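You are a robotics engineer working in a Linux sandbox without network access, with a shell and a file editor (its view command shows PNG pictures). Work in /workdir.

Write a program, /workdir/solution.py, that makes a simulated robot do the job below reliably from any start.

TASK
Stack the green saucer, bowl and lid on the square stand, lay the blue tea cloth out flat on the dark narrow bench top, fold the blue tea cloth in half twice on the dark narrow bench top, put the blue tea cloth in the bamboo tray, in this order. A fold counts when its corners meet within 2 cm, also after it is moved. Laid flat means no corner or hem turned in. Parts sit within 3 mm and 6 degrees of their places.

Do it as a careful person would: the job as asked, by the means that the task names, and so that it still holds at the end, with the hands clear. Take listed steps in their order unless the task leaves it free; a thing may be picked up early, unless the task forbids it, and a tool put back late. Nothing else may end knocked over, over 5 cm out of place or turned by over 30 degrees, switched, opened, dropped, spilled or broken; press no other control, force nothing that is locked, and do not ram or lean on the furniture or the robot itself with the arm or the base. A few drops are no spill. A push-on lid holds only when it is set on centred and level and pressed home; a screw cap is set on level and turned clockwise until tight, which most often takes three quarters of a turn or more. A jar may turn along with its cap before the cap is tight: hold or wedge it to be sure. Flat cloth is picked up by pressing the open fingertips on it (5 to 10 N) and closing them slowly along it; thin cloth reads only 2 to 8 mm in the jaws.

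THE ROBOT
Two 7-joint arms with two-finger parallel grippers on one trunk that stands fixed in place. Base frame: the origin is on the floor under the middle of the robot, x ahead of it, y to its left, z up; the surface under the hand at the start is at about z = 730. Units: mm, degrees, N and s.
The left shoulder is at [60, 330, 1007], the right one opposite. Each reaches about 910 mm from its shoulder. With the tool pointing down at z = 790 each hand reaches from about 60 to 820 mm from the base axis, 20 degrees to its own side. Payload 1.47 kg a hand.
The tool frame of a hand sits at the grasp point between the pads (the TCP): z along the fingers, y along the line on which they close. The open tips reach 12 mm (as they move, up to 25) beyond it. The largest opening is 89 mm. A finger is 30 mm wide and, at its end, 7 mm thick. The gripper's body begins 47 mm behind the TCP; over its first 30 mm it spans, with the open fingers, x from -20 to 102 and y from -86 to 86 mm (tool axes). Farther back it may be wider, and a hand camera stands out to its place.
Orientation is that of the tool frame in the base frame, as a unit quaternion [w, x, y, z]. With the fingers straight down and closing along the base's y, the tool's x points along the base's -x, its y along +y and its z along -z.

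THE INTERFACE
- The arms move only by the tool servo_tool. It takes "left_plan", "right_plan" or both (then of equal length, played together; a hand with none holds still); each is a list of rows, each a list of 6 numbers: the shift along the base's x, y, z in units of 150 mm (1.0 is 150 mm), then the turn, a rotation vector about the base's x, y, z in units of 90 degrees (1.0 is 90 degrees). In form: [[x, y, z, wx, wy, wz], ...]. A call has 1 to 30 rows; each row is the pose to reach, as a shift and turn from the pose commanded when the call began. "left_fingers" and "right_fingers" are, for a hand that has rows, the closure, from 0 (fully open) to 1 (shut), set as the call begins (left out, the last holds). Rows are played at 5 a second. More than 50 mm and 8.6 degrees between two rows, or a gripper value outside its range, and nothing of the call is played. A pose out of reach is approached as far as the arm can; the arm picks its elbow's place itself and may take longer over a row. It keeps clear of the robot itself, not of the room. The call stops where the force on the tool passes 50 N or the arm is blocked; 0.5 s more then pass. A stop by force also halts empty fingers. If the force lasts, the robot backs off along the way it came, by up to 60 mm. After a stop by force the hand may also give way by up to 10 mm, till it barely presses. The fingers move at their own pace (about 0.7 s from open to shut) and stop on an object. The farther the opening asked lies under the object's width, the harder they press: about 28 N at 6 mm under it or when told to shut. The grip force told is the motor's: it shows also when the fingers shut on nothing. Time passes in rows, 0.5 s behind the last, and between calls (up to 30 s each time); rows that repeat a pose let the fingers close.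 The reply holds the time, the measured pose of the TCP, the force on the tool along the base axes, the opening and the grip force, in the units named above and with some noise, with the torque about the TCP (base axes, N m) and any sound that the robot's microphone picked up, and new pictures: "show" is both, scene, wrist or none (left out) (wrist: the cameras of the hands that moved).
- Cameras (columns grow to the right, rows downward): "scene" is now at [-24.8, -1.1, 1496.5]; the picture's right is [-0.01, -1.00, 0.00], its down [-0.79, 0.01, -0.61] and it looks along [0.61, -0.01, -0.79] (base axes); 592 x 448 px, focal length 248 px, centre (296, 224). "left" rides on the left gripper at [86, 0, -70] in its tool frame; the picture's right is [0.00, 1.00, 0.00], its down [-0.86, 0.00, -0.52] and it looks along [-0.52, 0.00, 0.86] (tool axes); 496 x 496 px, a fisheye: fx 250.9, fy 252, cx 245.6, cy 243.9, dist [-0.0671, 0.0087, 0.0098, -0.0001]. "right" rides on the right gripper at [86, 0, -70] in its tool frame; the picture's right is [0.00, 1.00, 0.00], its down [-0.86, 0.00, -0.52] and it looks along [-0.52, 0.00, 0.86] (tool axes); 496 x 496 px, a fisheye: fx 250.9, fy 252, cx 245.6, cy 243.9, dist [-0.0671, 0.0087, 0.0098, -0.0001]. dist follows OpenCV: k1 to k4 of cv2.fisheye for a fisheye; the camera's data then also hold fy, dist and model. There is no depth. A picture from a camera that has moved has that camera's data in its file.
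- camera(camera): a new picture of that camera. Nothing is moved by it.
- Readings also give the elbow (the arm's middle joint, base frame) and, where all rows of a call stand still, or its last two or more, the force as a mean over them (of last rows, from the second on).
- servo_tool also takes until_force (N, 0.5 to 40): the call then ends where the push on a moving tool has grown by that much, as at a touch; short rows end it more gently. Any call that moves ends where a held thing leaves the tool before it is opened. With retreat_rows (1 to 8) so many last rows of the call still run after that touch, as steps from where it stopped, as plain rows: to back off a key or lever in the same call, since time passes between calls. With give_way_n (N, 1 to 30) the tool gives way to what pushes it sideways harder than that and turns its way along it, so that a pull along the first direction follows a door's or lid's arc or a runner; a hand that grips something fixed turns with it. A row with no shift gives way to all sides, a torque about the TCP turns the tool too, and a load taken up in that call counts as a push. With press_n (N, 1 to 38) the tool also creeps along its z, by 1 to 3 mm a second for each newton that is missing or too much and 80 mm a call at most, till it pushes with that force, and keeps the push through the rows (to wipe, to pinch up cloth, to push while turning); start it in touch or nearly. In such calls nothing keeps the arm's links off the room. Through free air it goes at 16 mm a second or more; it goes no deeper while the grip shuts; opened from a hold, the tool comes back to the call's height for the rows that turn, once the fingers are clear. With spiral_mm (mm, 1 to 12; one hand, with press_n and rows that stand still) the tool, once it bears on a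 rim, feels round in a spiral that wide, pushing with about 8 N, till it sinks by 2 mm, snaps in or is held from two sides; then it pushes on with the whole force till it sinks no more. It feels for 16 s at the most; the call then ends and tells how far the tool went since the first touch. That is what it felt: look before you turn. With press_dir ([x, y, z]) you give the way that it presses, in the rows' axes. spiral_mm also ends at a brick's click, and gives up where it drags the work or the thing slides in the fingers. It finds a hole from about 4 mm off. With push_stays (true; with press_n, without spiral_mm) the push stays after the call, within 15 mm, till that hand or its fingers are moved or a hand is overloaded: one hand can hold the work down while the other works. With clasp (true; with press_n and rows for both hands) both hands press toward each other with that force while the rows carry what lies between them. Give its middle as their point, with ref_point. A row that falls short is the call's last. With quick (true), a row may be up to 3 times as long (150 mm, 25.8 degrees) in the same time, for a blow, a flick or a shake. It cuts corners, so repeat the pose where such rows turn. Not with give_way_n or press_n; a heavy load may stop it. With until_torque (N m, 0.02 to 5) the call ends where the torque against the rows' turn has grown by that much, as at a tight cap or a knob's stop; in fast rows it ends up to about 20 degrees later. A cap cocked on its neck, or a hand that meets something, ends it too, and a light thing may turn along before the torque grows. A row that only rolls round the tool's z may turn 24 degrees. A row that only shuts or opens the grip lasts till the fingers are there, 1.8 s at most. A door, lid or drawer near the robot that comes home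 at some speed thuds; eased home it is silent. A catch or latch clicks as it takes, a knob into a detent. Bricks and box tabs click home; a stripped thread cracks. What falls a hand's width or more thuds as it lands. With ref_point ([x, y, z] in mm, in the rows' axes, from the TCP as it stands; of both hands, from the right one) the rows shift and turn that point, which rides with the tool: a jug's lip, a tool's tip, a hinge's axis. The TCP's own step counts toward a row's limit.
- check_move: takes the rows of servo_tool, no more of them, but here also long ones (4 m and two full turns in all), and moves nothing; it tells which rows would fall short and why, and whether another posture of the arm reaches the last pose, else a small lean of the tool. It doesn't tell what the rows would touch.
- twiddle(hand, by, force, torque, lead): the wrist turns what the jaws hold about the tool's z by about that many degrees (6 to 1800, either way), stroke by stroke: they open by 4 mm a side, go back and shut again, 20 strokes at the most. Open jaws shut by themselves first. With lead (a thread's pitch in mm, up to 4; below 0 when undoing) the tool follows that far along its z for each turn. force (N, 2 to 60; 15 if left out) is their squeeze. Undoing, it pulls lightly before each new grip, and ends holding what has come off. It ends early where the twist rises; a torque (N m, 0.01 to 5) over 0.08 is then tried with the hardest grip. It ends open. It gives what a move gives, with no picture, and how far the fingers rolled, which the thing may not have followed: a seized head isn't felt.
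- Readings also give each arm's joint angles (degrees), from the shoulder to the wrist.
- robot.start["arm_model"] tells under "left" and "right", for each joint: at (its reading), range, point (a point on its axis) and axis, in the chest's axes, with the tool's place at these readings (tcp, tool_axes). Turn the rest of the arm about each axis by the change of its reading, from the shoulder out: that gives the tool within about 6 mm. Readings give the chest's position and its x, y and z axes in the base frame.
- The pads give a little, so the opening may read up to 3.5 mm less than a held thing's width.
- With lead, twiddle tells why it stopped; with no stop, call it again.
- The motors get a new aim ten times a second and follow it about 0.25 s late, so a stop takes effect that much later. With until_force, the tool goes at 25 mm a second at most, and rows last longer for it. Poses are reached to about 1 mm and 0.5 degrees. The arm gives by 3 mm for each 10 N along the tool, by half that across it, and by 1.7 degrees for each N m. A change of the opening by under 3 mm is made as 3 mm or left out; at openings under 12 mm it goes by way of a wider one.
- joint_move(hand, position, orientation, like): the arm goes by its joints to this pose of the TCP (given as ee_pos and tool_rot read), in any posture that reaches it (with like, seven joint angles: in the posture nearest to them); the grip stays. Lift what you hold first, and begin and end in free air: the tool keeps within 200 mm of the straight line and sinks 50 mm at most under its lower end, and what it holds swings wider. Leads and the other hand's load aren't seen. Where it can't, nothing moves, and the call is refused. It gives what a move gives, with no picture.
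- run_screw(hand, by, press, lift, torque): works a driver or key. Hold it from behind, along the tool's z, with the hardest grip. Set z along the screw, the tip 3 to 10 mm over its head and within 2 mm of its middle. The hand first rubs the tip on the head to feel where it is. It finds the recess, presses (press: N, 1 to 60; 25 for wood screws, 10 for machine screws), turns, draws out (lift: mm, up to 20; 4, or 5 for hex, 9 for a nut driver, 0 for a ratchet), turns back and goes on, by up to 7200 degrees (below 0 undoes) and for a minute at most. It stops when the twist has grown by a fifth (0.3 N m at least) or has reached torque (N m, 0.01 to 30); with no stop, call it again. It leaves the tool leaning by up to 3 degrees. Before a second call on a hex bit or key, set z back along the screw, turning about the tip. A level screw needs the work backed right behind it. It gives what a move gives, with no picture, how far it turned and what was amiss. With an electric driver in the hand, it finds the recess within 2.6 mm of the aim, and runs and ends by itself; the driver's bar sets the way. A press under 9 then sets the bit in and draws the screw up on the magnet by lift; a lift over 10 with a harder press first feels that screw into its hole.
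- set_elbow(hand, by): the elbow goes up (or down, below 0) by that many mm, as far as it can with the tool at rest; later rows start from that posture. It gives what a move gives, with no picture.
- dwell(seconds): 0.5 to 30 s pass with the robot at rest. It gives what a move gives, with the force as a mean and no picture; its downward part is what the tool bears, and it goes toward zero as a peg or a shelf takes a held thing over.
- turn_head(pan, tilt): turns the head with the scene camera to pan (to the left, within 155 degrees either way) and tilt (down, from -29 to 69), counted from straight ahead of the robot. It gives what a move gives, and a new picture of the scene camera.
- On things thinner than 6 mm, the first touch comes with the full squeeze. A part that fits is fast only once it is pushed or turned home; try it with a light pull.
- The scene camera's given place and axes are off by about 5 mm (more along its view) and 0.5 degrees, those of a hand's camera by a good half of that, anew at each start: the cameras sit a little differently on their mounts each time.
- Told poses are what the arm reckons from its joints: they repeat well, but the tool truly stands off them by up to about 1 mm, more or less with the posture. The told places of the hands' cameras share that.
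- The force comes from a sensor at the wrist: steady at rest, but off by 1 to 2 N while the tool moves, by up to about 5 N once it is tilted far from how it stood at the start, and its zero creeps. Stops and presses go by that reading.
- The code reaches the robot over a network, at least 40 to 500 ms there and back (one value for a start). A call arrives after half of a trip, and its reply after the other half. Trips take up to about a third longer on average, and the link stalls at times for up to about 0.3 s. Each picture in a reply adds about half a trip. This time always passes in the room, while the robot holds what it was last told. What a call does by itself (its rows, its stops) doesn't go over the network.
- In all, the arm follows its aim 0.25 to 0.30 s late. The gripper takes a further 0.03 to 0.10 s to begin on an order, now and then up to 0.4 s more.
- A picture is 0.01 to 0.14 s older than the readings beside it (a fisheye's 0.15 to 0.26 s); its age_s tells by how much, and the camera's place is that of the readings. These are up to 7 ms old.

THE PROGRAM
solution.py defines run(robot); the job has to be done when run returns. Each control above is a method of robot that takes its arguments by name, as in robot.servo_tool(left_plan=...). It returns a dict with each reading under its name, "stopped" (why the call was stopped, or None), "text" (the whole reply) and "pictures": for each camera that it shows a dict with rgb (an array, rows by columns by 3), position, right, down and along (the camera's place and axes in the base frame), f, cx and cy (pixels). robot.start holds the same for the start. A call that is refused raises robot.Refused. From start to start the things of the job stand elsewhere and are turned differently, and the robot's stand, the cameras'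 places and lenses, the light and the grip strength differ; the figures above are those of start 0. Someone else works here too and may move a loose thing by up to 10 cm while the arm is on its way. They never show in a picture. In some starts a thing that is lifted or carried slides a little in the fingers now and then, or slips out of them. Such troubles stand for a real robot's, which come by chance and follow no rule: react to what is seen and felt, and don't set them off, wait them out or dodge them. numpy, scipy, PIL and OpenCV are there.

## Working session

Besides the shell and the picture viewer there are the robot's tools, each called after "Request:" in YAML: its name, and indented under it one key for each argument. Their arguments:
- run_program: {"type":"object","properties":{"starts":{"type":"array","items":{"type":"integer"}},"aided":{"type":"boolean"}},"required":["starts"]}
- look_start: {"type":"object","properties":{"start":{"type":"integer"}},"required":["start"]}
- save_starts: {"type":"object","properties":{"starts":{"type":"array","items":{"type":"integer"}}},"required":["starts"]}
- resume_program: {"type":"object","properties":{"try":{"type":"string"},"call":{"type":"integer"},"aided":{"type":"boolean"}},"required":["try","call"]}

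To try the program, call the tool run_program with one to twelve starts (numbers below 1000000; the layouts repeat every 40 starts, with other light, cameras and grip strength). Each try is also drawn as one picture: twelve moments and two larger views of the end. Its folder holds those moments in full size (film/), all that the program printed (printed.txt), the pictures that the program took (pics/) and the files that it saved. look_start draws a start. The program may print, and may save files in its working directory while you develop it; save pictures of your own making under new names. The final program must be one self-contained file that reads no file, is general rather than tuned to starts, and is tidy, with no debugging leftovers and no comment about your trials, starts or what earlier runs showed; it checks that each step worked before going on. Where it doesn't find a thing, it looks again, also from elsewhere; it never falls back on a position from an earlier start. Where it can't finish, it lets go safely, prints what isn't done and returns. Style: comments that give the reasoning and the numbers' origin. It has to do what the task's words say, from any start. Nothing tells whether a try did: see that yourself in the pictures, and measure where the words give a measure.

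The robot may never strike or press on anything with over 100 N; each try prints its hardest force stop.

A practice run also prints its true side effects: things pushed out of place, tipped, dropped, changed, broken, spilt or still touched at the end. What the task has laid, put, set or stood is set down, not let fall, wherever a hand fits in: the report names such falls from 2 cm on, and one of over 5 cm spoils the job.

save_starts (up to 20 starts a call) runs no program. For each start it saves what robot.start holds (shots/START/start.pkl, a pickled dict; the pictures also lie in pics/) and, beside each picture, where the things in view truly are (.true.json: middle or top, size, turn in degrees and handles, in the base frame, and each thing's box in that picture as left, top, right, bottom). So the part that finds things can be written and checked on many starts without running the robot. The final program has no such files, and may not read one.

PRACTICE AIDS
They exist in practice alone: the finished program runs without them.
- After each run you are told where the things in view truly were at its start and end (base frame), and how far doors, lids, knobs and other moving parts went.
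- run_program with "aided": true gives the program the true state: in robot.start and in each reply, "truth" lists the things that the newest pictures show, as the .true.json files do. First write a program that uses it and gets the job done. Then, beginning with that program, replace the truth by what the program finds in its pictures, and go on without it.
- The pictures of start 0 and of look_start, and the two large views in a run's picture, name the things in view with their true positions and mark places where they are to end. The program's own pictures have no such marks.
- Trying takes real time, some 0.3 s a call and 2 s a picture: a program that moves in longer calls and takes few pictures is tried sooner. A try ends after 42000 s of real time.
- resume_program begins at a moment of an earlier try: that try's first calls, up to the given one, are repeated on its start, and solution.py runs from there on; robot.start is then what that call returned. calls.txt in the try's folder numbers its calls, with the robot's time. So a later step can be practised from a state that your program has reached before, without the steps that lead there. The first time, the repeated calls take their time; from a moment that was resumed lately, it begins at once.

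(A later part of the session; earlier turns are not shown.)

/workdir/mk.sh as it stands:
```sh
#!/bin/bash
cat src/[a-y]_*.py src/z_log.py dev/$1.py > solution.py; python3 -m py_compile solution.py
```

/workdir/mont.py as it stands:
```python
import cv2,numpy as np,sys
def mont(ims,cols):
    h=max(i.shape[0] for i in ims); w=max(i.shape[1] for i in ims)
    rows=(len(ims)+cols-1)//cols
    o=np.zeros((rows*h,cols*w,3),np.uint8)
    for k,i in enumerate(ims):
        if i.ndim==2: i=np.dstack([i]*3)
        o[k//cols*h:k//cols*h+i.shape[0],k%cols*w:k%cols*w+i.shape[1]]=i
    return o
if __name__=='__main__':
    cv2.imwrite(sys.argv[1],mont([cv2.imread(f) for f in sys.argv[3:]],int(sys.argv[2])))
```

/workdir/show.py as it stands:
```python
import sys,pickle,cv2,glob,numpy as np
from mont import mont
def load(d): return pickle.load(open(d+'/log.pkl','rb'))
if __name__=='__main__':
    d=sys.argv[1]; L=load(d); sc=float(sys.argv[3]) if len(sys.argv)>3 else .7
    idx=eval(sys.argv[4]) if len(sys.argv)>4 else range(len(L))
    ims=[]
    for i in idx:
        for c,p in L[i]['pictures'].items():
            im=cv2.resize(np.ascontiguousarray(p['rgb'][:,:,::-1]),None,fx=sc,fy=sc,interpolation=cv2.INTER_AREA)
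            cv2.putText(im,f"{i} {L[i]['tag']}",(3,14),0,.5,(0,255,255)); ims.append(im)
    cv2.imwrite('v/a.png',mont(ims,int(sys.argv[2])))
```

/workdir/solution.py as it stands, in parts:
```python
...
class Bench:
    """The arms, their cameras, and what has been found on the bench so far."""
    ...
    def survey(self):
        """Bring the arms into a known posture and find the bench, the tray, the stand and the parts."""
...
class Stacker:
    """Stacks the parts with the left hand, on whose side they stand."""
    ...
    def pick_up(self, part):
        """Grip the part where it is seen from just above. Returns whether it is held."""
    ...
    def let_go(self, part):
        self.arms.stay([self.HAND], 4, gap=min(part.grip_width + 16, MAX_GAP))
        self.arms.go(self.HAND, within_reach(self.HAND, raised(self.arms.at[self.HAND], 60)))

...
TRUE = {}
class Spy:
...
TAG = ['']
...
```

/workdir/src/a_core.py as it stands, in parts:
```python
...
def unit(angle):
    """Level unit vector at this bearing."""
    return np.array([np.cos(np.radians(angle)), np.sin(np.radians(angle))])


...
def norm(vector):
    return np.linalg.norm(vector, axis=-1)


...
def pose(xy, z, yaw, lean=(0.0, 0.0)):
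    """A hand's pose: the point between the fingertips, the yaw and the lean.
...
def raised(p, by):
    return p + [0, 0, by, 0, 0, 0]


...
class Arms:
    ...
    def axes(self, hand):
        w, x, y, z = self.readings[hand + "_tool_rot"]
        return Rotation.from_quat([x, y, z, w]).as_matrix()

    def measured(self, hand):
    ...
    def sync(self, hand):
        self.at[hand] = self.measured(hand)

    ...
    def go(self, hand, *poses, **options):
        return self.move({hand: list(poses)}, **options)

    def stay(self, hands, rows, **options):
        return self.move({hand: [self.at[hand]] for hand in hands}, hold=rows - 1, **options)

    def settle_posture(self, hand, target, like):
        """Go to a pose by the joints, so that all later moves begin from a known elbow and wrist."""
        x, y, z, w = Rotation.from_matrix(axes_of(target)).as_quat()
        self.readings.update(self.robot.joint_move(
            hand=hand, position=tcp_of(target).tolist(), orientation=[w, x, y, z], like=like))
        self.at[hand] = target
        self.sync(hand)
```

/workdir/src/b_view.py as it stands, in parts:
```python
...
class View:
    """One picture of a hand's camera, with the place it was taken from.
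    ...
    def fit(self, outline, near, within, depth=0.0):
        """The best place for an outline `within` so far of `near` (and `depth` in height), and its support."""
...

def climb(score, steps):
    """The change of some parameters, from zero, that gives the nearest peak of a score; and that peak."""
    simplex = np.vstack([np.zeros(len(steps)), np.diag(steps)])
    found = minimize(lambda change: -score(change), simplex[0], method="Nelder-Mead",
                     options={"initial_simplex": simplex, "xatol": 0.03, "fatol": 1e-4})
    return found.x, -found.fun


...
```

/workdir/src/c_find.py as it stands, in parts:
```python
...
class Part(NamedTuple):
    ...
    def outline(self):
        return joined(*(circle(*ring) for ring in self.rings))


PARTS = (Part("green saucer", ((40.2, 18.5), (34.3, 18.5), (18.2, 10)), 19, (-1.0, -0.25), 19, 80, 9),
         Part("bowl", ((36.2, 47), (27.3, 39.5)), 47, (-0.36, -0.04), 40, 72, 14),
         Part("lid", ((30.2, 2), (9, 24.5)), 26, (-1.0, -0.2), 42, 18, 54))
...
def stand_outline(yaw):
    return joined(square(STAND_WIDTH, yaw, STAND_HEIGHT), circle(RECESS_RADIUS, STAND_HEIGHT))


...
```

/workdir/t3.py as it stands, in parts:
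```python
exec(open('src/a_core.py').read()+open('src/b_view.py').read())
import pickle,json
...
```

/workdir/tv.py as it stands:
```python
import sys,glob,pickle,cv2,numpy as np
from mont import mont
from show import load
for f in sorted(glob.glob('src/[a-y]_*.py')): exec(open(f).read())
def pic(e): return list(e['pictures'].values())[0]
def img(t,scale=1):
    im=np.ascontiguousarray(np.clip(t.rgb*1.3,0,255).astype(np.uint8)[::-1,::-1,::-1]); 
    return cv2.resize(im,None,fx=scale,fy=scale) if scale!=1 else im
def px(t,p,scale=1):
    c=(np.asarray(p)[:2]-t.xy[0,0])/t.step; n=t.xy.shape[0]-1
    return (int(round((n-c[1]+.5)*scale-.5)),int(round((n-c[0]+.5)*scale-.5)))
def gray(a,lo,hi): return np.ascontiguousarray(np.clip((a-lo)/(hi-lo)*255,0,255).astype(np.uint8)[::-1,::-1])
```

```bash
cd /workdir; head -48 runs/028_start41/printed.txt; grep -c . runs/028_start41/printed.txt; rm -rf runs/028_start41/pics; python3 - <<'EOF'
from tv import *
L=load('runs/028_start41'); print(len(L))
K=L[:30]+L[-26:]; pickle.dump(K,open('runs/028_start41/log.pkl','wb'))
EOF
python3 show.py runs/028_start41 6 0.6 "list(range(26,44))"; df -h /workdir | tail -1
```

```text
   hover [0.5 1.  0. ] 0.68
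   stand [482.1 230.5 730. ] 0.57
   in hand [ 0.  0. 19.] [-1.  -0.4 18.1] 0.67
   down [ 0.2 -0.5  5.7] 0.2
   stand [481.8 230.3 730. ] 0.62
   check [ 1.  -0.9  9. ] 0.71
green saucer (2.5, 0) True TRUE off [ 1. -1.] 7 [735.0, 767.0] t 61
   hover [1.2 1.9 0. ] 0.61
   stand [484.4 230.  730. ] 0.56
   in hand [ 0.  0. 19.] [-7.1 -3.8 25.3] 0.53
   down [-0.6  0.6  1. ] 0.0
   stand [483.9 229.9 730. ] 0.61
   check [ -3.2 -10.4   9. ] 0.64
green saucer (0, -4) False TRUE off [ -3. -10.] 11 [736.0, 771.0] t 79
   hover [1.1 1.9 0. ] 0.5
   stand [487.5 229.6 730. ] 0.59
   in hand [ 0.  0. 19.] [-2.4 -0.  21.7] 0.42
   down [ 0.7 -1.3  0.1] 0.0
   stand [487.4 229.2 730. ] 0.61
   check [-5.4 -3.2  9. ] 0.66
green saucer (-5.5, 0) False TRUE off [-5. -3.] 12 [732.0, 773.0] t 98
   hover [0.4 1.5 0. ] 0.49
   stand [492.7 228.6 730. ] 0.58
   in hand [ 0.  0. 19.] [-10.4   2.8  25.4] 0.41
   down [-1.   1.1  0.3] 0.2
   stand [492.3 228.4 730. ] 0.6
   check [ -2.5 -12.    9. ] 0.64
green saucer (0, 0) False TRUE off [ -2. -13.] 0 [744.0, 763.0] t 116
   hover [1.3 0.2 0. ] 0.74
   stand [492.4 228.6 730. ] 0.54
   in hand [ 0.  0. 40.] [-1.2 -0.5 40.7] 0.68
   down [0.4 0.  4.8] -0.3
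   stand [492.7 228.3 730. ] 0.57
   check [ 0.5  1.7 14. ] 0.66
bowl (2.5, 0) False TRUE off [ 1. -2.] 11 [739.0, 802.0] t 134
   hover [-0.7 -0.7  0. ] 0.55
   hover [-1.3  7.9  0. ] 0.49
   hover [-0.9  9.1  0. ] 0.49
   hover [0.5 8.5 0. ] 0.49
   hover [1.1 8.5 0. ] 0.49
   hover [1.3 8.1 0. ] 0.5
   hover [1.  7.9 0. ] 0.49
   hover [-0.   7.9  0. ] 0.49
   hover [-0.7  9.2  0. ] 0.49
   hover [0.7 8.7 0. ] 0.51
   hover [1.2 8.6 0. ] 0.49
   hover [0.4 8.5 0. ] 0.5
   hover [1.3 7.9 0. ] 0.5
154
267
/dev/vda        252G  2.0G   80G   3% /
```

View /workdir/v/a.png

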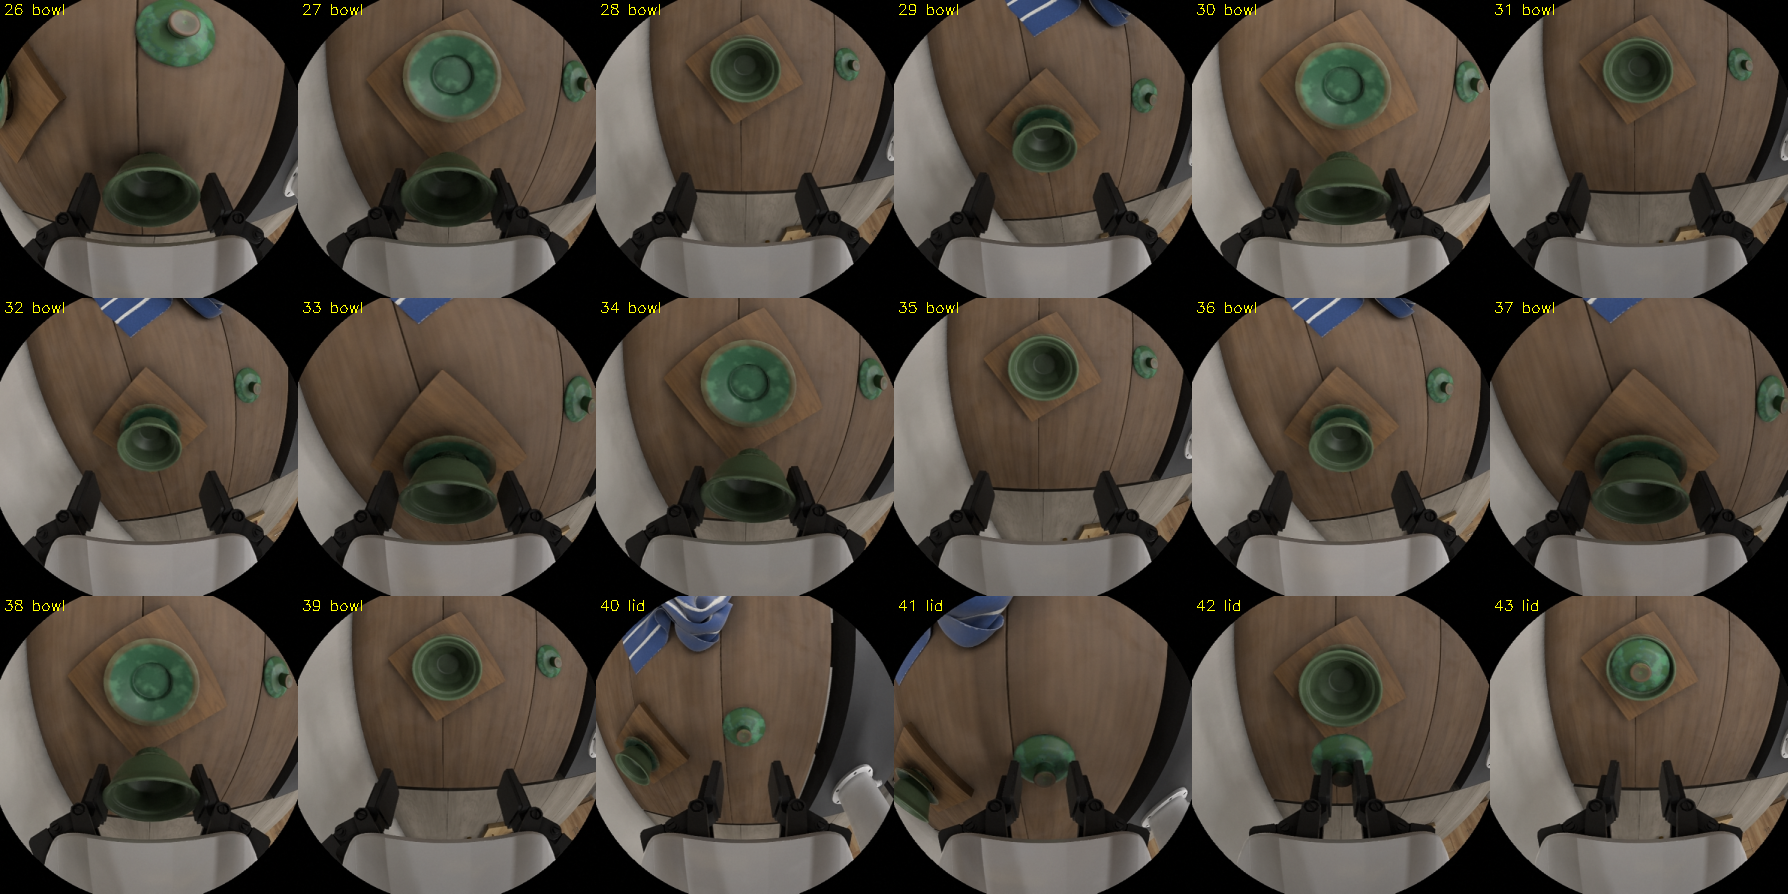

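```bash
cd /workdir; cat runs/026_start0/printed.txt runs/026_start14/printed.txt | cut -c1-200; python3 - <<'EOF'
from tv import *
ims=[]
for d,i in (('runs/027_start0',11),('runs/027_start14',12),('runs/027_start27',12),('runs/027_start38',11)):
    L=load(d); i=[k for k,e in enumerate(L) if e['tag']=='green saucer'][-2]; e=L[i]; print(e['truth']['green saucer'],e['state']['left_ee_pos'],e['state']['left_finger_gap'])
L=load('runs/028_start41')
for i in range(9,25):
    e=L[i]; t=e['truth']['green saucer']; print(i,t['centre'],t['tilt'],t['foot_top_z'],e['state']['left_ee_pos'],e['state']['left_finger_gap'])
EOF
```

```text
[[34.1, -35.5, -26.4, 135.5, -15.4, 77.7, -74.7], [33.4, -35.3, -25.8, 135.5, -15.2, 77.6, -74.8]]
   [33] stopped in row 11 (left hand): the force on the tool changed by as much as was asked; the commanded pose now lies on the row's line, as far along as the tool got
green saucer gap 78.8 lift 11.8 0.0 [685.0, 291.0, 748.0] 0 [739.0, 758.0] stand [685.0, 291.0, 737.0]
   [49] stopped in row 23 (left hand): the force on the tool changed by as much as was asked; the commanded pose now lies on the row's line, as far along as the tool got
brewing bowl gap 71.2 lift 13.8 0.4 [686.0, 291.0, 767.0] 0 [744.0, 791.0] stand [685.0, 291.0, 737.0]
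   [65] stopped in row 22 (left hand): the force on the tool changed by as much as was asked; the commanded pose now lies on the row's line, as far along as the tool got
brewing bowl lid gap 18.4 lift 54.0 0.6 [686.0, 291.0, 797.0] 0 [784.0, 810.0] stand [685.0, 291.0, 737.0]
86.62424206733704
[[33.6, -35.7, -26.3, 135.7, -15.2, 77.2, -74.9], [33.6, -35.7, -26.2, 135.6, -15.1, 77.5, -75.0]]
   [33] stopped in row 8 (left hand): the force on the tool changed by as much as was asked; the commanded pose now lies on the row's line, as far along as the tool got
green saucer gap 0.0 lift 14.3 2.3 [474.0, 366.0, 739.0] 0 [730.0, 749.0] stand [461.0, 223.0, 737.0]
   [49] stopped in row 24 (left hand): the force on the tool changed by as much as was asked; the commanded pose now lies on the row's line, as far along as the tool got
brewing bowl gap 71.1 lift 9.4 0.2 [461.0, 223.0, 762.0] 0 [739.0, 786.0] stand [461.0, 223.0, 737.0]
   [65] stopped in row 24 (left hand): the force on the tool changed by as much as was asked; the commanded pose now lies on the row's line, as far along as the tool got
brewing bowl lid gap 18.4 lift 48.8 0.4 [462.0, 222.0, 792.0] 0 [779.0, 805.0] stand [461.0, 223.0, 737.0]
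93.47861456871033
{'name': 'green saucer', 'centre': [684.0, 359.0, 764.0], 'size': [80.0, 78.0, 19.0], 'yaw': 128.0, 'tilt': 0, 'foot_top_z': [754.0, 774.0]} [684.6, 358.6, 774.2] 79.6
{'name': 'green saucer', 'centre': [451.0, 303.0, 798.0], 'size': [80.0, 78.0, 19.0], 'yaw': -100.0, 'tilt': 0, 'foot_top_z': [788.0, 807.0]} [450.3, 303.4, 807.3] 79.6
{'name': 'green saucer', 'centre': [726.0, 267.0, 765.0], 'size': [80.0, 78.0, 19.0], 'yaw': 45.0, 'tilt': 0, 'foot_top_z': [755.0, 774.0]} [725.5, 266.7, 775.2] 78.7
{'name': 'green saucer', 'centre': [726.0, 288.0, 765.0], 'size': [80.0, 78.0, 19.0], 'yaw': -108.0, 'tilt': 0, 'foot_top_z': [755.0, 775.0]} [725.7, 289.5, 775.3] 79.2
9 [543.0, 388.0, 739.0] 0 [730.0, 749.0] [543.4, 387.2, 823.8] 88.8
10 [543.0, 388.0, 739.0] 0 [730.0, 749.0] [544.1, 387.7, 748.6] 88.8
11 [481.0, 299.0, 766.0] 0 [756.0, 776.0] [481.5, 298.9, 775.1] 79.7
12 [483.0, 230.0, 751.0] 7 [735.0, 767.0] [481.0, 317.0, 874.7] 88.8
13 [483.0, 230.0, 751.0] 7 [735.0, 767.0] [482.4, 229.8, 832.9] 88.8
14 [483.0, 230.0, 751.0] 7 [735.0, 767.0] [482.9, 231.9, 757.9] 88.8
15 [482.0, 297.0, 765.0] 5 [752.0, 778.0] [481.3, 299.1, 774.9] 79.2
16 [481.0, 220.0, 754.0] 11 [736.0, 771.0] [483.9, 316.0, 875.1] 88.8
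17 [481.0, 220.0, 754.0] 11 [736.0, 771.0] [481.1, 219.2, 832.9] 88.8
18 [481.0, 220.0, 754.0] 11 [736.0, 771.0] [481.8, 221.4, 757.3] 88.8
19 [483.0, 298.0, 767.0] 9 [751.0, 784.0] [484.0, 298.5, 774.9] 79.2
20 [482.0, 227.0, 753.0] 12 [732.0, 773.0] [486.7, 317.1, 875.5] 88.8
21 [482.0, 227.0, 753.0] 12 [732.0, 773.0] [480.8, 227.3, 832.9] 88.8
22 [482.0, 227.0, 753.0] 12 [732.0, 773.0] [481.2, 228.4, 758.0] 88.8
23 [484.0, 297.0, 768.0] 12 [747.0, 788.0] [485.9, 298.5, 775.0] 77.6
24 [490.0, 216.0, 753.0] 0 [744.0, 763.0] [493.2, 314.7, 874.9] 88.8
```

```bash
cd /workdir; python3 - <<'EOF'
s=open('src/b_view.py').read()
s=s.replace('''def climb(''','''    def fit_tilted(self, outline, near):
        """Like `fit`, for a thing that may lean: its place, its tilt as a rotation vector in degrees, the support."""
        middle = outline[0].mean(axis=0)

        def turned(tilt):
            turn = Rotation.from_rotvec([*tilt, 0], degrees=True)
            return turn.apply(outline[0] - middle), turn.apply(outline[1])

        fits = []
        for tilt in [np.zeros(2), *(9 * unit(np.arange(0, 360, 60)).T)]:
            place = self.fit(turned(tilt), near + middle, 9, depth=6)[0]
            change, support = climb(lambda c: self.support(turned(tilt + c[3:]), place + c[:3]), [1, 1, 1, 3, 3])
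            fits.append((place + change[:3], tilt + change[3:], support))
        place, tilt, support = max(fits, key=lambda fit: fit[2])
        return place - Rotation.from_rotvec([*tilt, 0], degrees=True).apply(middle), tilt, support


def climb(''').replace("support\n\n\n    def fit_tilted","support\n\n    def fit_tilted")
open('src/b_view.py','w').write(s)
EOF
cat > t8.py <<'EOF'
from tv import *
import time
np.set_printoptions(precision=1,suppress=True)
N=dict(zip(('green saucer','bowl','lid'),('green saucer','brewing bowl','brewing bowl lid')))
def offs(d):
    L=load(d); vs=[e for e in L if e['tag']=='survey' and 'left' in e['pictures']][-3:-1]
    S=vs[0]['truth']['square brewing stand']; near=np.r_[S['centre'][:2],730.]
    views=[View(pic(e)) for e in vs]; fits=[v.fit(stand_outline(S['yaw']),near,10,9)[0]-near for v in views]
    x=np.linalg.lstsq(np.vstack([np.c_[np.eye(3)[:,:2],-v.axes.T] for v in views]),np.concatenate(fits),rcond=None)[0]
    return L,x[2:]
if __name__=='__main__':
  for d in sys.argv[1:]:
    L,off=offs(d)
    for i,e in enumerate(L):
        if e['tag'] not in N: continue
        part=[p for p in PARTS if p.name==e['tag']][0]; t=e['truth'].get(N[e['tag']])
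        if not t: continue
        c=np.array(t['centre'],float)-[0,0,part.height/2]; v=View(pic(e),off); r=c+[0,0,part.height]-v.place
        ang=np.degrees(np.arctan2(norm(r[:2]),-r[2]))
        if ang<20 or ang>60: continue
        t0=time.time(); p,tilt,s=v.fit_tilted(part.outline,c)
        mid=p+Rotation.from_rotvec([*tilt,0],degrees=True).apply([0,0,part.height/2])
        u=r[:2]/norm(r[:2]); err=mid-t['centre']
        print(i,part.name[-6:],'view %2.0f d%3.0f gap %2.0f'%(ang,norm(r),e['state']['left_finger_gap']),'true',t['tilt'],'fit %.1f'%norm(tilt),np.array([tilt@[-u[1],u[0]],tilt@u]),'err',np.array([err[:2]@u,err[:2]@[-u[1],u[0]],err[2]]),'%.2f'%s,'%.1fs'%(time.time()-t0))
EOF
python3 t8.py runs/028_start41 runs/027_start38 | sort -k2,2 -s
```

```text
25 bowl view 32 d168 gap 89 true 0 fit 1.1 [1.  0.4] err [-0.9 -0.5  1.6] 0.74 0.6s
26 bowl view 53 d111 gap 89 true 0 fit 0.2 [0.1 0.2] err [ 0.8 -0.8  0.6] 0.71 2.1s
27 bowl view 53 d111 gap 71 true 0 fit 0.4 [-0.3 -0.2] err [ 2.2 -1.2 -1. ] 0.68 2.0s
29 bowl view 32 d163 gap 88 true 11 fit 11.3 [11.2 -1.3] err [-0.2  0.4  0.3] 0.72 0.8s
30 bowl view 54 d109 gap 71 true 10 fit 9.9 [9.9 0.4] err [ 2.1 -0.9 -0.3] 0.65 2.1s
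32 bowl view 32 d164 gap 88 true 10 fit 10.9 [10.1  4.1] err [-1.  -0.1  0.8] 0.70 0.8s
33 bowl view 55 d108 gap 88 true 10 fit 9.6 [9.  3.5] err [ 2.1 -0.6 -1.3] 0.66 2.3s
34 bowl view 53 d110 gap 69 true 11 fit 11.0 [7.8 7.8] err [ 2.  -0.7 -1.2] 0.65 2.5s
36 bowl view 32 d164 gap 88 true 9 fit 9.6 [9.3 2.5] err [-0.6 -0.5  0.9] 0.70 0.9s
37 bowl view 54 d108 gap 88 true 9 fit 8.7 [8.4 2.4] err [ 2.2 -1.2 -0.4] 0.67 2.1s
38 bowl view 54 d108 gap 70 true 9 fit 8.6 [8.4 1.4] err [ 1.8 -0.8 -0.3] 0.64 2.0s
12 bowl view 31 d166 gap 89 true 0 fit 0.4 [ 0.4 -0.1] err [-0.1  1.2  0.4] 0.74 0.9s
13 bowl view 52 d109 gap 70 true 0 fit 1.1 [-0.8 -0.7] err [ 2.9  0.3 -1.8] 0.63 2.1s
15 bowl view 31 d166 gap 88 true 0 fit 0.6 [0.5 0.4] err [ 0.7  1.2 -0.1] 0.74 0.8s
16 bowl view 52 d110 gap 71 true 1 fit 1.1 [-1.  -0.6] err [ 2.2  0.5 -1.6] 0.65 2.2s
18 bowl view 31 d167 gap 88 true 0 fit 0.4 [0.1 0.3] err [ 0.6  0.7 -0.2] 0.73 0.7s
19 bowl view 52 d109 gap 71 true 0 fit 0.9 [-0.7 -0.5] err [ 1.7  1.3 -1.8] 0.65 2.2s
21 bowl view 31 d167 gap 88 true 0 fit 0.4 [-0.   0.4] err [ 0.3  1.4 -0.5] 0.72 0.7s
22 bowl view 51 d110 gap 70 true 1 fit 2.0 [-1.7 -1.1] err [ 3.6  0.9 -1.5] 0.64 2.3s
40 lid view 28 d187 gap 40 true 0 fit 0.4 [0.1 0.4] err [ 0.2 -1.   1.2] 0.82 0.4s
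41 lid view 45 d126 gap 40 true 0 fit 1.7 [-1.5 -0.7] err [ 1.2 -1.   0.5] 0.61 1.3s
42 lid view 45 d126 gap 19 true 0 fit 2.2 [-2.2 -0.5] err [-0.2 -0.5  1.9] 0.60 1.4s
44 lid view 28 d181 gap 40 true 13 fit 3.9 [3.3 2.2] err [-5.3 -0.2 13.7] 0.76 0.5s
45 lid view 45 d120 gap 40 true 13 fit 11.9 [11.8  0.9] err [-1.  -0.8  2.2] 0.58 1.5s
46 lid view 45 d120 gap 19 true 13 fit 12.6 [12.5  0.7] err [ 0.4 -0.5  1.7] 0.56 1.6s
48 lid view 28 d182 gap 40 true 13 fit 4.0 [3.4 2.1] err [-4.9  0.2 14.1] 0.76 0.5s
49 lid view 45 d120 gap 40 true 13 fit 11.8 [11.8  0.2] err [-0.7 -0.3  2.9] 0.58 1.6s
50 lid view 45 d120 gap 19 true 13 fit 12.1 [12.1 -0. ] err [-0.3 -0.8  1.5] 0.57 1.6s
52 lid view 28 d185 gap 40 true 11 fit 1.7 [-1.4  0.9] err [-6.  -0.7 17.4] 0.75 0.5s
53 lid view 45 d122 gap 40 true 11 fit 14.2 [12.4  7. ] err [-3.8  0.5  5. ] 0.62 1.5s
54 lid view 44 d123 gap 19 true 11 fit 10.6 [9.6 4.5] err [-0.3 -0.2  2. ] 0.57 1.6s
9 saucer view 31 d174 gap 89 true 0 fit 1.2 [1.2 0.3] err [ 0.1 -1.3  1.9] 0.68 1.0s
10 saucer view 50 d115 gap 89 true 0 fit 0.5 [0.5 0.1] err [ 0.9 -1.5  2. ] 0.69 2.8s
11 saucer view 51 d116 gap 80 true 0 fit 0.9 [ 0.8 -0.1] err [ 0.3 -1.   0.9] 0.67 2.8s
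13 saucer view 32 d171 gap 89 true 7 fit 7.7 [ 6.2 -4.5] err [-0.9 -1.   1.4] 0.71 0.9s
14 saucer view 51 d112 gap 89 true 7 fit 7.1 [ 5.7 -4.2] err [-0.2 -0.5  1. ] 0.70 3.5s
15 saucer view 50 d114 gap 79 true 5 fit 5.0 [ 3.2 -3.8] err [ 1.2 -0.7  0.9] 0.67 2.7s
17 saucer view 32 d169 gap 89 true 11 fit 11.9 [11.3  3.6] err [-0.2 -0.8  0.6] 0.69 1.1s
18 saucer view 53 d110 gap 89 true 11 fit 11.5 [10.9  3.7] err [-0.1 -1.1  1.1] 0.71 3.8s
19 saucer view 51 d114 gap 79 true 9 fit 9.3 [7.4 5.8] err [ 0.4 -0.5  0.9] 0.69 2.8s
21 saucer view 32 d170 gap 89 true 12 fit 11.8 [6.4 9.9] err [-0.7 -0.2  0.5] 0.68 0.9s
22 saucer view 51 d111 gap 89 true 12 fit 12.0 [ 6.1 10.3] err [ 0.8 -0.8  0.6] 0.70 3.4s
23 saucer view 51 d113 gap 78 true 12 fit 12.0 [ 2.5 11.7] err [ 0.3 -0.5  0.5] 0.68 3.3s
9 saucer view 34 d170 gap 89 true 0 fit 0.5 [ 0.1 -0.5] err [0.8 0.6 1.2] 0.67 1.0s
10 saucer view 55 d113 gap 79 true 0 fit 0.2 [ 0.2 -0.1] err [ 1.   1.1 -0.1] 0.65 3.6s
```

```bash
cd /workdir; python3 - <<'EOF'
s=open('src/a_core.py').read()
s=s.replace('''    def settle_posture''','''    def trim(self, hand):
        """Take out the millimetre by which the arm may stand off its aim."""
        aim = self.at[hand]
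        self.sync(hand)
        self.go(hand, aim, hold=1)

    def settle_posture''')
open('src/a_core.py','w').write(s)
EOF
cat > dev/c4.py <<'EOF'
def run(robot):
    robot=Spy(robot)
    B=Bench(robot); TAG[0]='survey'; B.survey(); A=B.arms; h='left'
    S=Stacker(B)
    def tr(n):
        robot.camera(camera='left'); return TRUE[n]
    for part,n in zip(PARTS[:2],('green saucer','brewing bowl','brewing bowl lid')):
        home=B.parts[part].copy()
        cases=[((0,0),'plain'),((1.3,0),'plain'),((0,1.3),'plain'),((2.5,0),'spiral'),((0,-2.5),'spiral'),((0,2),'give'),((2,0),'wiggle'),((0,-2.5),'wiggle'),((0,0),'plain')]
        for k,(off,mode) in enumerate(cases):
            TAG[0]=part.name
            B.parts[part]=np.r_[TRUE[n]['centre'][:2],730.]
            if not S.pick_up(part): print('no pick'); return
            g=A.at[h].copy(); st=np.array(TRUE['square brewing stand']['centre'][:2])
            A.go(h,raised(g,45),step=25); A.go(h,pose(st,g[2]+45,g[3]),pose(st,g[2]+part.seat+9,g[3]),step=25,hold=1)
            e0=A.measured(h)-A.at[h]; A.trim(h); e1=A.measured(h)-A.at[h]
            t=tr(n); st=np.array(TRUE['square brewing stand']['centre'][:2]); d=st+off-t['centre'][:2]
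            A.go(h,A.at[h]+[d[0],d[1],0,0,0,0],hold=1); A.trim(h); p=A.at[h].copy()
            A.go(h,raised(p,-17),step=1.0,until_force=3); z1=A.at[h][2]-p[2]+9; m=A.readings['left_moment']
            if mode=='spiral':
                A.stay([h],3,press_n=5,spiral_mm=4); print('    ',[l for l in A.readings['text'].split('\n') if not l.startswith(('left','right','chest','head','clock'))])
            if mode=='give': A.stay([h],10,press_n=4,give_way_n=1)
            if mode=='wiggle':
                q=A.at[h].copy()
                A.go(h,*[q+[*(r*unit(a)),0,0,0,0] for r,a in zip(np.r_[np.linspace(1,3,12),np.linspace(3,0,6)],np.arange(18)*60)],press_n=2.5)
            z2=A.at[h][2]-p[2]+9; dxy=A.at[h][:2]-p[:2]
            A.stay([h],4,gap=89); t=tr(n)
            print(part.name,off,mode,'err',e0[:3].round(1),e1[:3].round(1),'z %.1f %.1f'%(z1,z2),m,dxy.round(1),'->',np.subtract(t['centre'],TRUE['square brewing stand']['centre'])[:2],t['tilt'],t['foot_top_z'],'stand',np.subtract(TRUE['square brewing stand']['centre'][:2],st))
            if k==len(cases)-1: A.go(h,raised(A.at[h],80)); break
            A.stay([h],4,gap=part.grip_width-9); q=A.at[h].copy()
            A.go(h,pose(q,g[2]+45,g[3]),raised(g,45),raised(g,12),step=25); A.go(h,raised(g,-5),step=2,until_force=3); S.let_go(part); tr(n)
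        S.stacked.append(part)
EOF
./mk.sh c4; sed -i '/# DEV/d' solution.py
```

```text
(no output)
```

Request:
run_program:
  starts: [45]
  aided: true

```text
start 45: the program ran to its end; ended at 628 s after 401 calls; force stops 0; side effects: none; picture: runs/029_start45/film.png
truly, at the start (base frame, mm): square brewing stand middle [564.0, 241.0, 737.0], turned 133.0 degrees; green saucer middle [523.0, 412.0, 739.0], turned -14.0 degrees; brewing bowl middle [396.0, 398.0, 753.0], turned -38.0 degrees; brewing bowl lid middle [372.0, 276.0, 743.0], turned -160.0 degrees; blue tea cloth middle [547.0, -3.0, 748.0], its own corners [[526.0, -46.0, 733.0], [513.0, 74.0, 731.0], [614.0, 91.0, 731.0], [568.0, -135.0, 731.0]], 35% lying open; dark narrow bench top top [524.0, -265.0, 730.0], turned -90.0 degrees; cloth tray top [500.0, -255.0, 735.0], turned -90.0 degrees; bamboo tray middle [500.0, -255.0, 739.0], turned -90.0 degrees; upper lantern storey middle [410.0, -455.0, 750.0], turned -90.0 degrees; large lantern roof middle [535.0, -500.0, 753.0], turned -90.0 degrees
truly, at the end (base frame, mm): square brewing stand middle [569.0, 235.0, 737.0], turned 130.0 degrees; green saucer middle [570.0, 235.0, 748.0], turned -15.0 degrees; brewing bowl middle [570.0, 235.0, 767.0], turned -39.0 degrees; brewing bowl lid middle [372.0, 276.0, 743.0], turned -160.0 degrees; blue tea cloth middle [547.0, -3.0, 748.0], its own corners [[526.0, -46.0, 733.0], [513.0, 74.0, 731.0], [614.0, 91.0, 731.0], [568.0, -135.0, 731.0]], 35% lying open; dark narrow bench top top [524.0, -265.0, 730.0], turned -90.0 degrees; cloth tray top [500.0, -255.0, 735.0], turned -90.0 degrees; upper lantern storey middle [410.0, -455.0, 750.0], turned -90.0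 degrees; bamboo tray middle [500.0, -255.0, 739.0], turned -90.0 degrees; lantern floor middle [410.0, -555.0, 745.0], turned -90.0 degrees; large lantern roof middle [535.0, -500.0, 753.0], turned -90.0 degrees; finished pagoda lantern middle [677.0, -530.0, 869.0], turned -90.0 degrees; frog finial middle [400.0, -670.0, 746.0], turned -90.0 degrees
, 758.0] stand [2. 1.]
     ['the left tool went since the first touch: [0.9, 0.2, -0.1]']
green saucer (0, -2.5) spiral err [ 0.4  0.4 -0.2] [-0.1  0.5  0.6] z 2.5 2.2 [-0.13, 0.16, -0.08] [1.1 0.8] -> [0. 0.] 0 [739.0, 758.0] stand [ 1. -2.]
green saucer (0, 2) give err [0.2 0.5 0.1] [ 0.1 -0.  -0.1] z 2.2 2.2 [-0.05, -0.06, 0.0] [ 0.1 -0.1] -> [0. 2.] 0 [739.0, 758.0] stand [0. 0.]
green saucer (2, 0) wiggle err [ 0.  -0.1  0.1] [0.  0.  0.2] z 2.5 2.4 [-0.1, 0.0, 0.02] [-0.4  0.2] -> [1. 0.] 0 [739.0, 758.0] stand [0. 0.]
green saucer (0, -2.5) wiggle err [ 0.1 -0.5 -0.3] [0.3 0.8 0.4] z 4.6 2.3 [-0.06, -0.03, 0.0] [-0.2  0.7] -> [1. 0.] 0 [739.0, 758.0] stand [-1. -3.]
green saucer (0, 0) plain err [-0.8 -0.2 -0.6] [0.7 0.  0.2] z 2.6 2.6 [-0.08, 0.04, -0.03] [0.2 0.4] -> [0. 0.] 0 [739.0, 758.0] stand [0. 0.]
bowl (0, 0) plain err [-0.  -0.4 -0.3] [-0.4 -0.3 -0.2] z -0.6 -0.6 [-0.1, 0.0, -0.01] [ 0.4 -0.3] -> [1. 0.] 0 [744.0, 791.0] stand [0. 0.]
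bowl (1.3, 0) plain err [ 0.2 -0.4 -0.2] [0.1 0.5 0.6] z 5.4 5.4 [-0.05, 0.01, 0.0] [0.2 0.2] -> [ 0. -1.] 0 [744.0, 791.0] stand [0. 0.]
bowl (0, 1.3) plain err [-0.4 -0.4  0.2] [ 0.3  0.4 -0.4] z 0.3 0.3 [-0.04, 0.03, 0.0] [0.3 0. ] -> [0. 1.] 0 [744.0, 791.0] stand [0. 0.]
     ['the left tool went since the first touch: [0.4, -0.3, -3.0]']
bowl (2.5, 0) spiral err [-0.4  0.1 -0.5] [0.3 0.2 0.3] z 5.1 -2.8 [-0.06, -0.04, -0.01] [ 0.8 -0.4] -> [0. 0.] 0 [744.0, 791.0] stand [ 2. -1.]
   [311] stopped in row 3 (left hand): it sank and bears again, or is held from two sides; the commanded pose is now the measured one
     ['the left tool went since the first touch: [-0.2, 0.6, -6.5]', 'stopped in row 3 (left hand): it sank and bears again, or is held from two sides; the commanded pose is now the measured one']
bowl (0, -2.5) spiral err [ 0.  -0.9 -0.2] [-0.2  0.4  0. ] z 5.9 -0.4 [-0.06, -0.03, 0.0] [-0.1  1.4] -> [ 0. -2.] 0 [744.0, 791.0] stand [0. 0.]
bowl (0, 2) give err [-0.2 -0.3 -0.7] [0.6 0.5 0.1] z -0.2 -0.3 [-0.08, -0.05, 0.0] [0.2 0.2] -> [0. 1.] 0 [744.0, 791.0] stand [0. 0.]
bowl (2, 0) wiggle err [-0.3 -0.1 -0.4] [-0.4 -0.1  0.7] z 5.2 -0.4 [-0.06, -0.03, 0.0] [-0.2 -0.3] -> [0. 0.] 0 [744.0, 791.0] stand [2. 0.]
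bowl (0, -2.5) wiggle err [-0.4 -0.9 -0.6] [0.7 0.4 0.2] z 6.5 0.0 [-0.05, -0.07, -0.01] [-0.7 -0. ] -> [0. 0.] 0 [744.0, 791.0] stand [-1. -3.]
bowl (0, 0) plain err [ 0.2 -0.4 -0.1] [ 0.1 -0.2  0.3] z 0.1 0.1 [-0.04, -0.06, -0.01] [0.3 0.4] -> [1. 0.] 0 [744.0, 791.0] stand [0. 0.]
```

```bash
cd /workdir; head -9 runs/029_start45/printed.txt | cut -c1-220; rm -rf runs/029_start45/pics
```

```text
green saucer (0, 0) plain err [-0.  -0.1  0. ] [0.1 0.1 0.2] z 2.2 2.2 [-0.04, -0.06, -0.02] [ 0.5 -0.1] -> [ 1. -1.] 0 [739.0, 758.0] stand [0. 0.]
green saucer (1.3, 0) plain err [-0.5  0.2  0.1] [ 0.5  0.  -0.1] z 2.2 2.2 [-0.06, -0.02, -0.01] [ 0.9 -0.2] -> [ 1. -1.] 0 [739.0, 758.0] stand [0. 0.]
green saucer (0, 1.3) plain err [ 0.2 -0.6 -0.4] [-0.2  0.6  0.5] z 2.1 2.1 [-0.05, -0.05, 0.0] [ 0.6 -0.4] -> [0. 1.] 0 [739.0, 758.0] stand [0. 0.]
     ['the left tool went since the first touch: [0.9, 1.3, 0.0]']
green saucer (2.5, 0) spiral err [ 0.3 -0.1 -0.5] [0.4 0.1 0.7] z 2.5 2.3 [-0.12, -0.03, -0.03] [1.  0.9] -> [ 1. -1.] 0 [739.0, 758.0] stand [2. 1.]
     ['the left tool went since the first touch: [0.9, 0.2, -0.1]']
green saucer (0, -2.5) spiral err [ 0.4  0.4 -0.2] [-0.1  0.5  0.6] z 2.5 2.2 [-0.13, 0.16, -0.08] [1.1 0.8] -> [0. 0.] 0 [739.0, 758.0] stand [ 1. -2.]
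green saucer (0, 2) give err [0.2 0.5 0.1] [ 0.1 -0.  -0.1] z 2.2 2.2 [-0.05, -0.06, 0.0] [ 0.1 -0.1] -> [0. 2.] 0 [739.0, 758.0] stand [0. 0.]
green saucer (2, 0) wiggle err [ 0.  -0.1  0.1] [0.  0.  0.2] z 2.5 2.4 [-0.1, 0.0, 0.02] [-0.4  0.2] -> [1. 0.] 0 [739.0, 758.0] stand [0. 0.]
```

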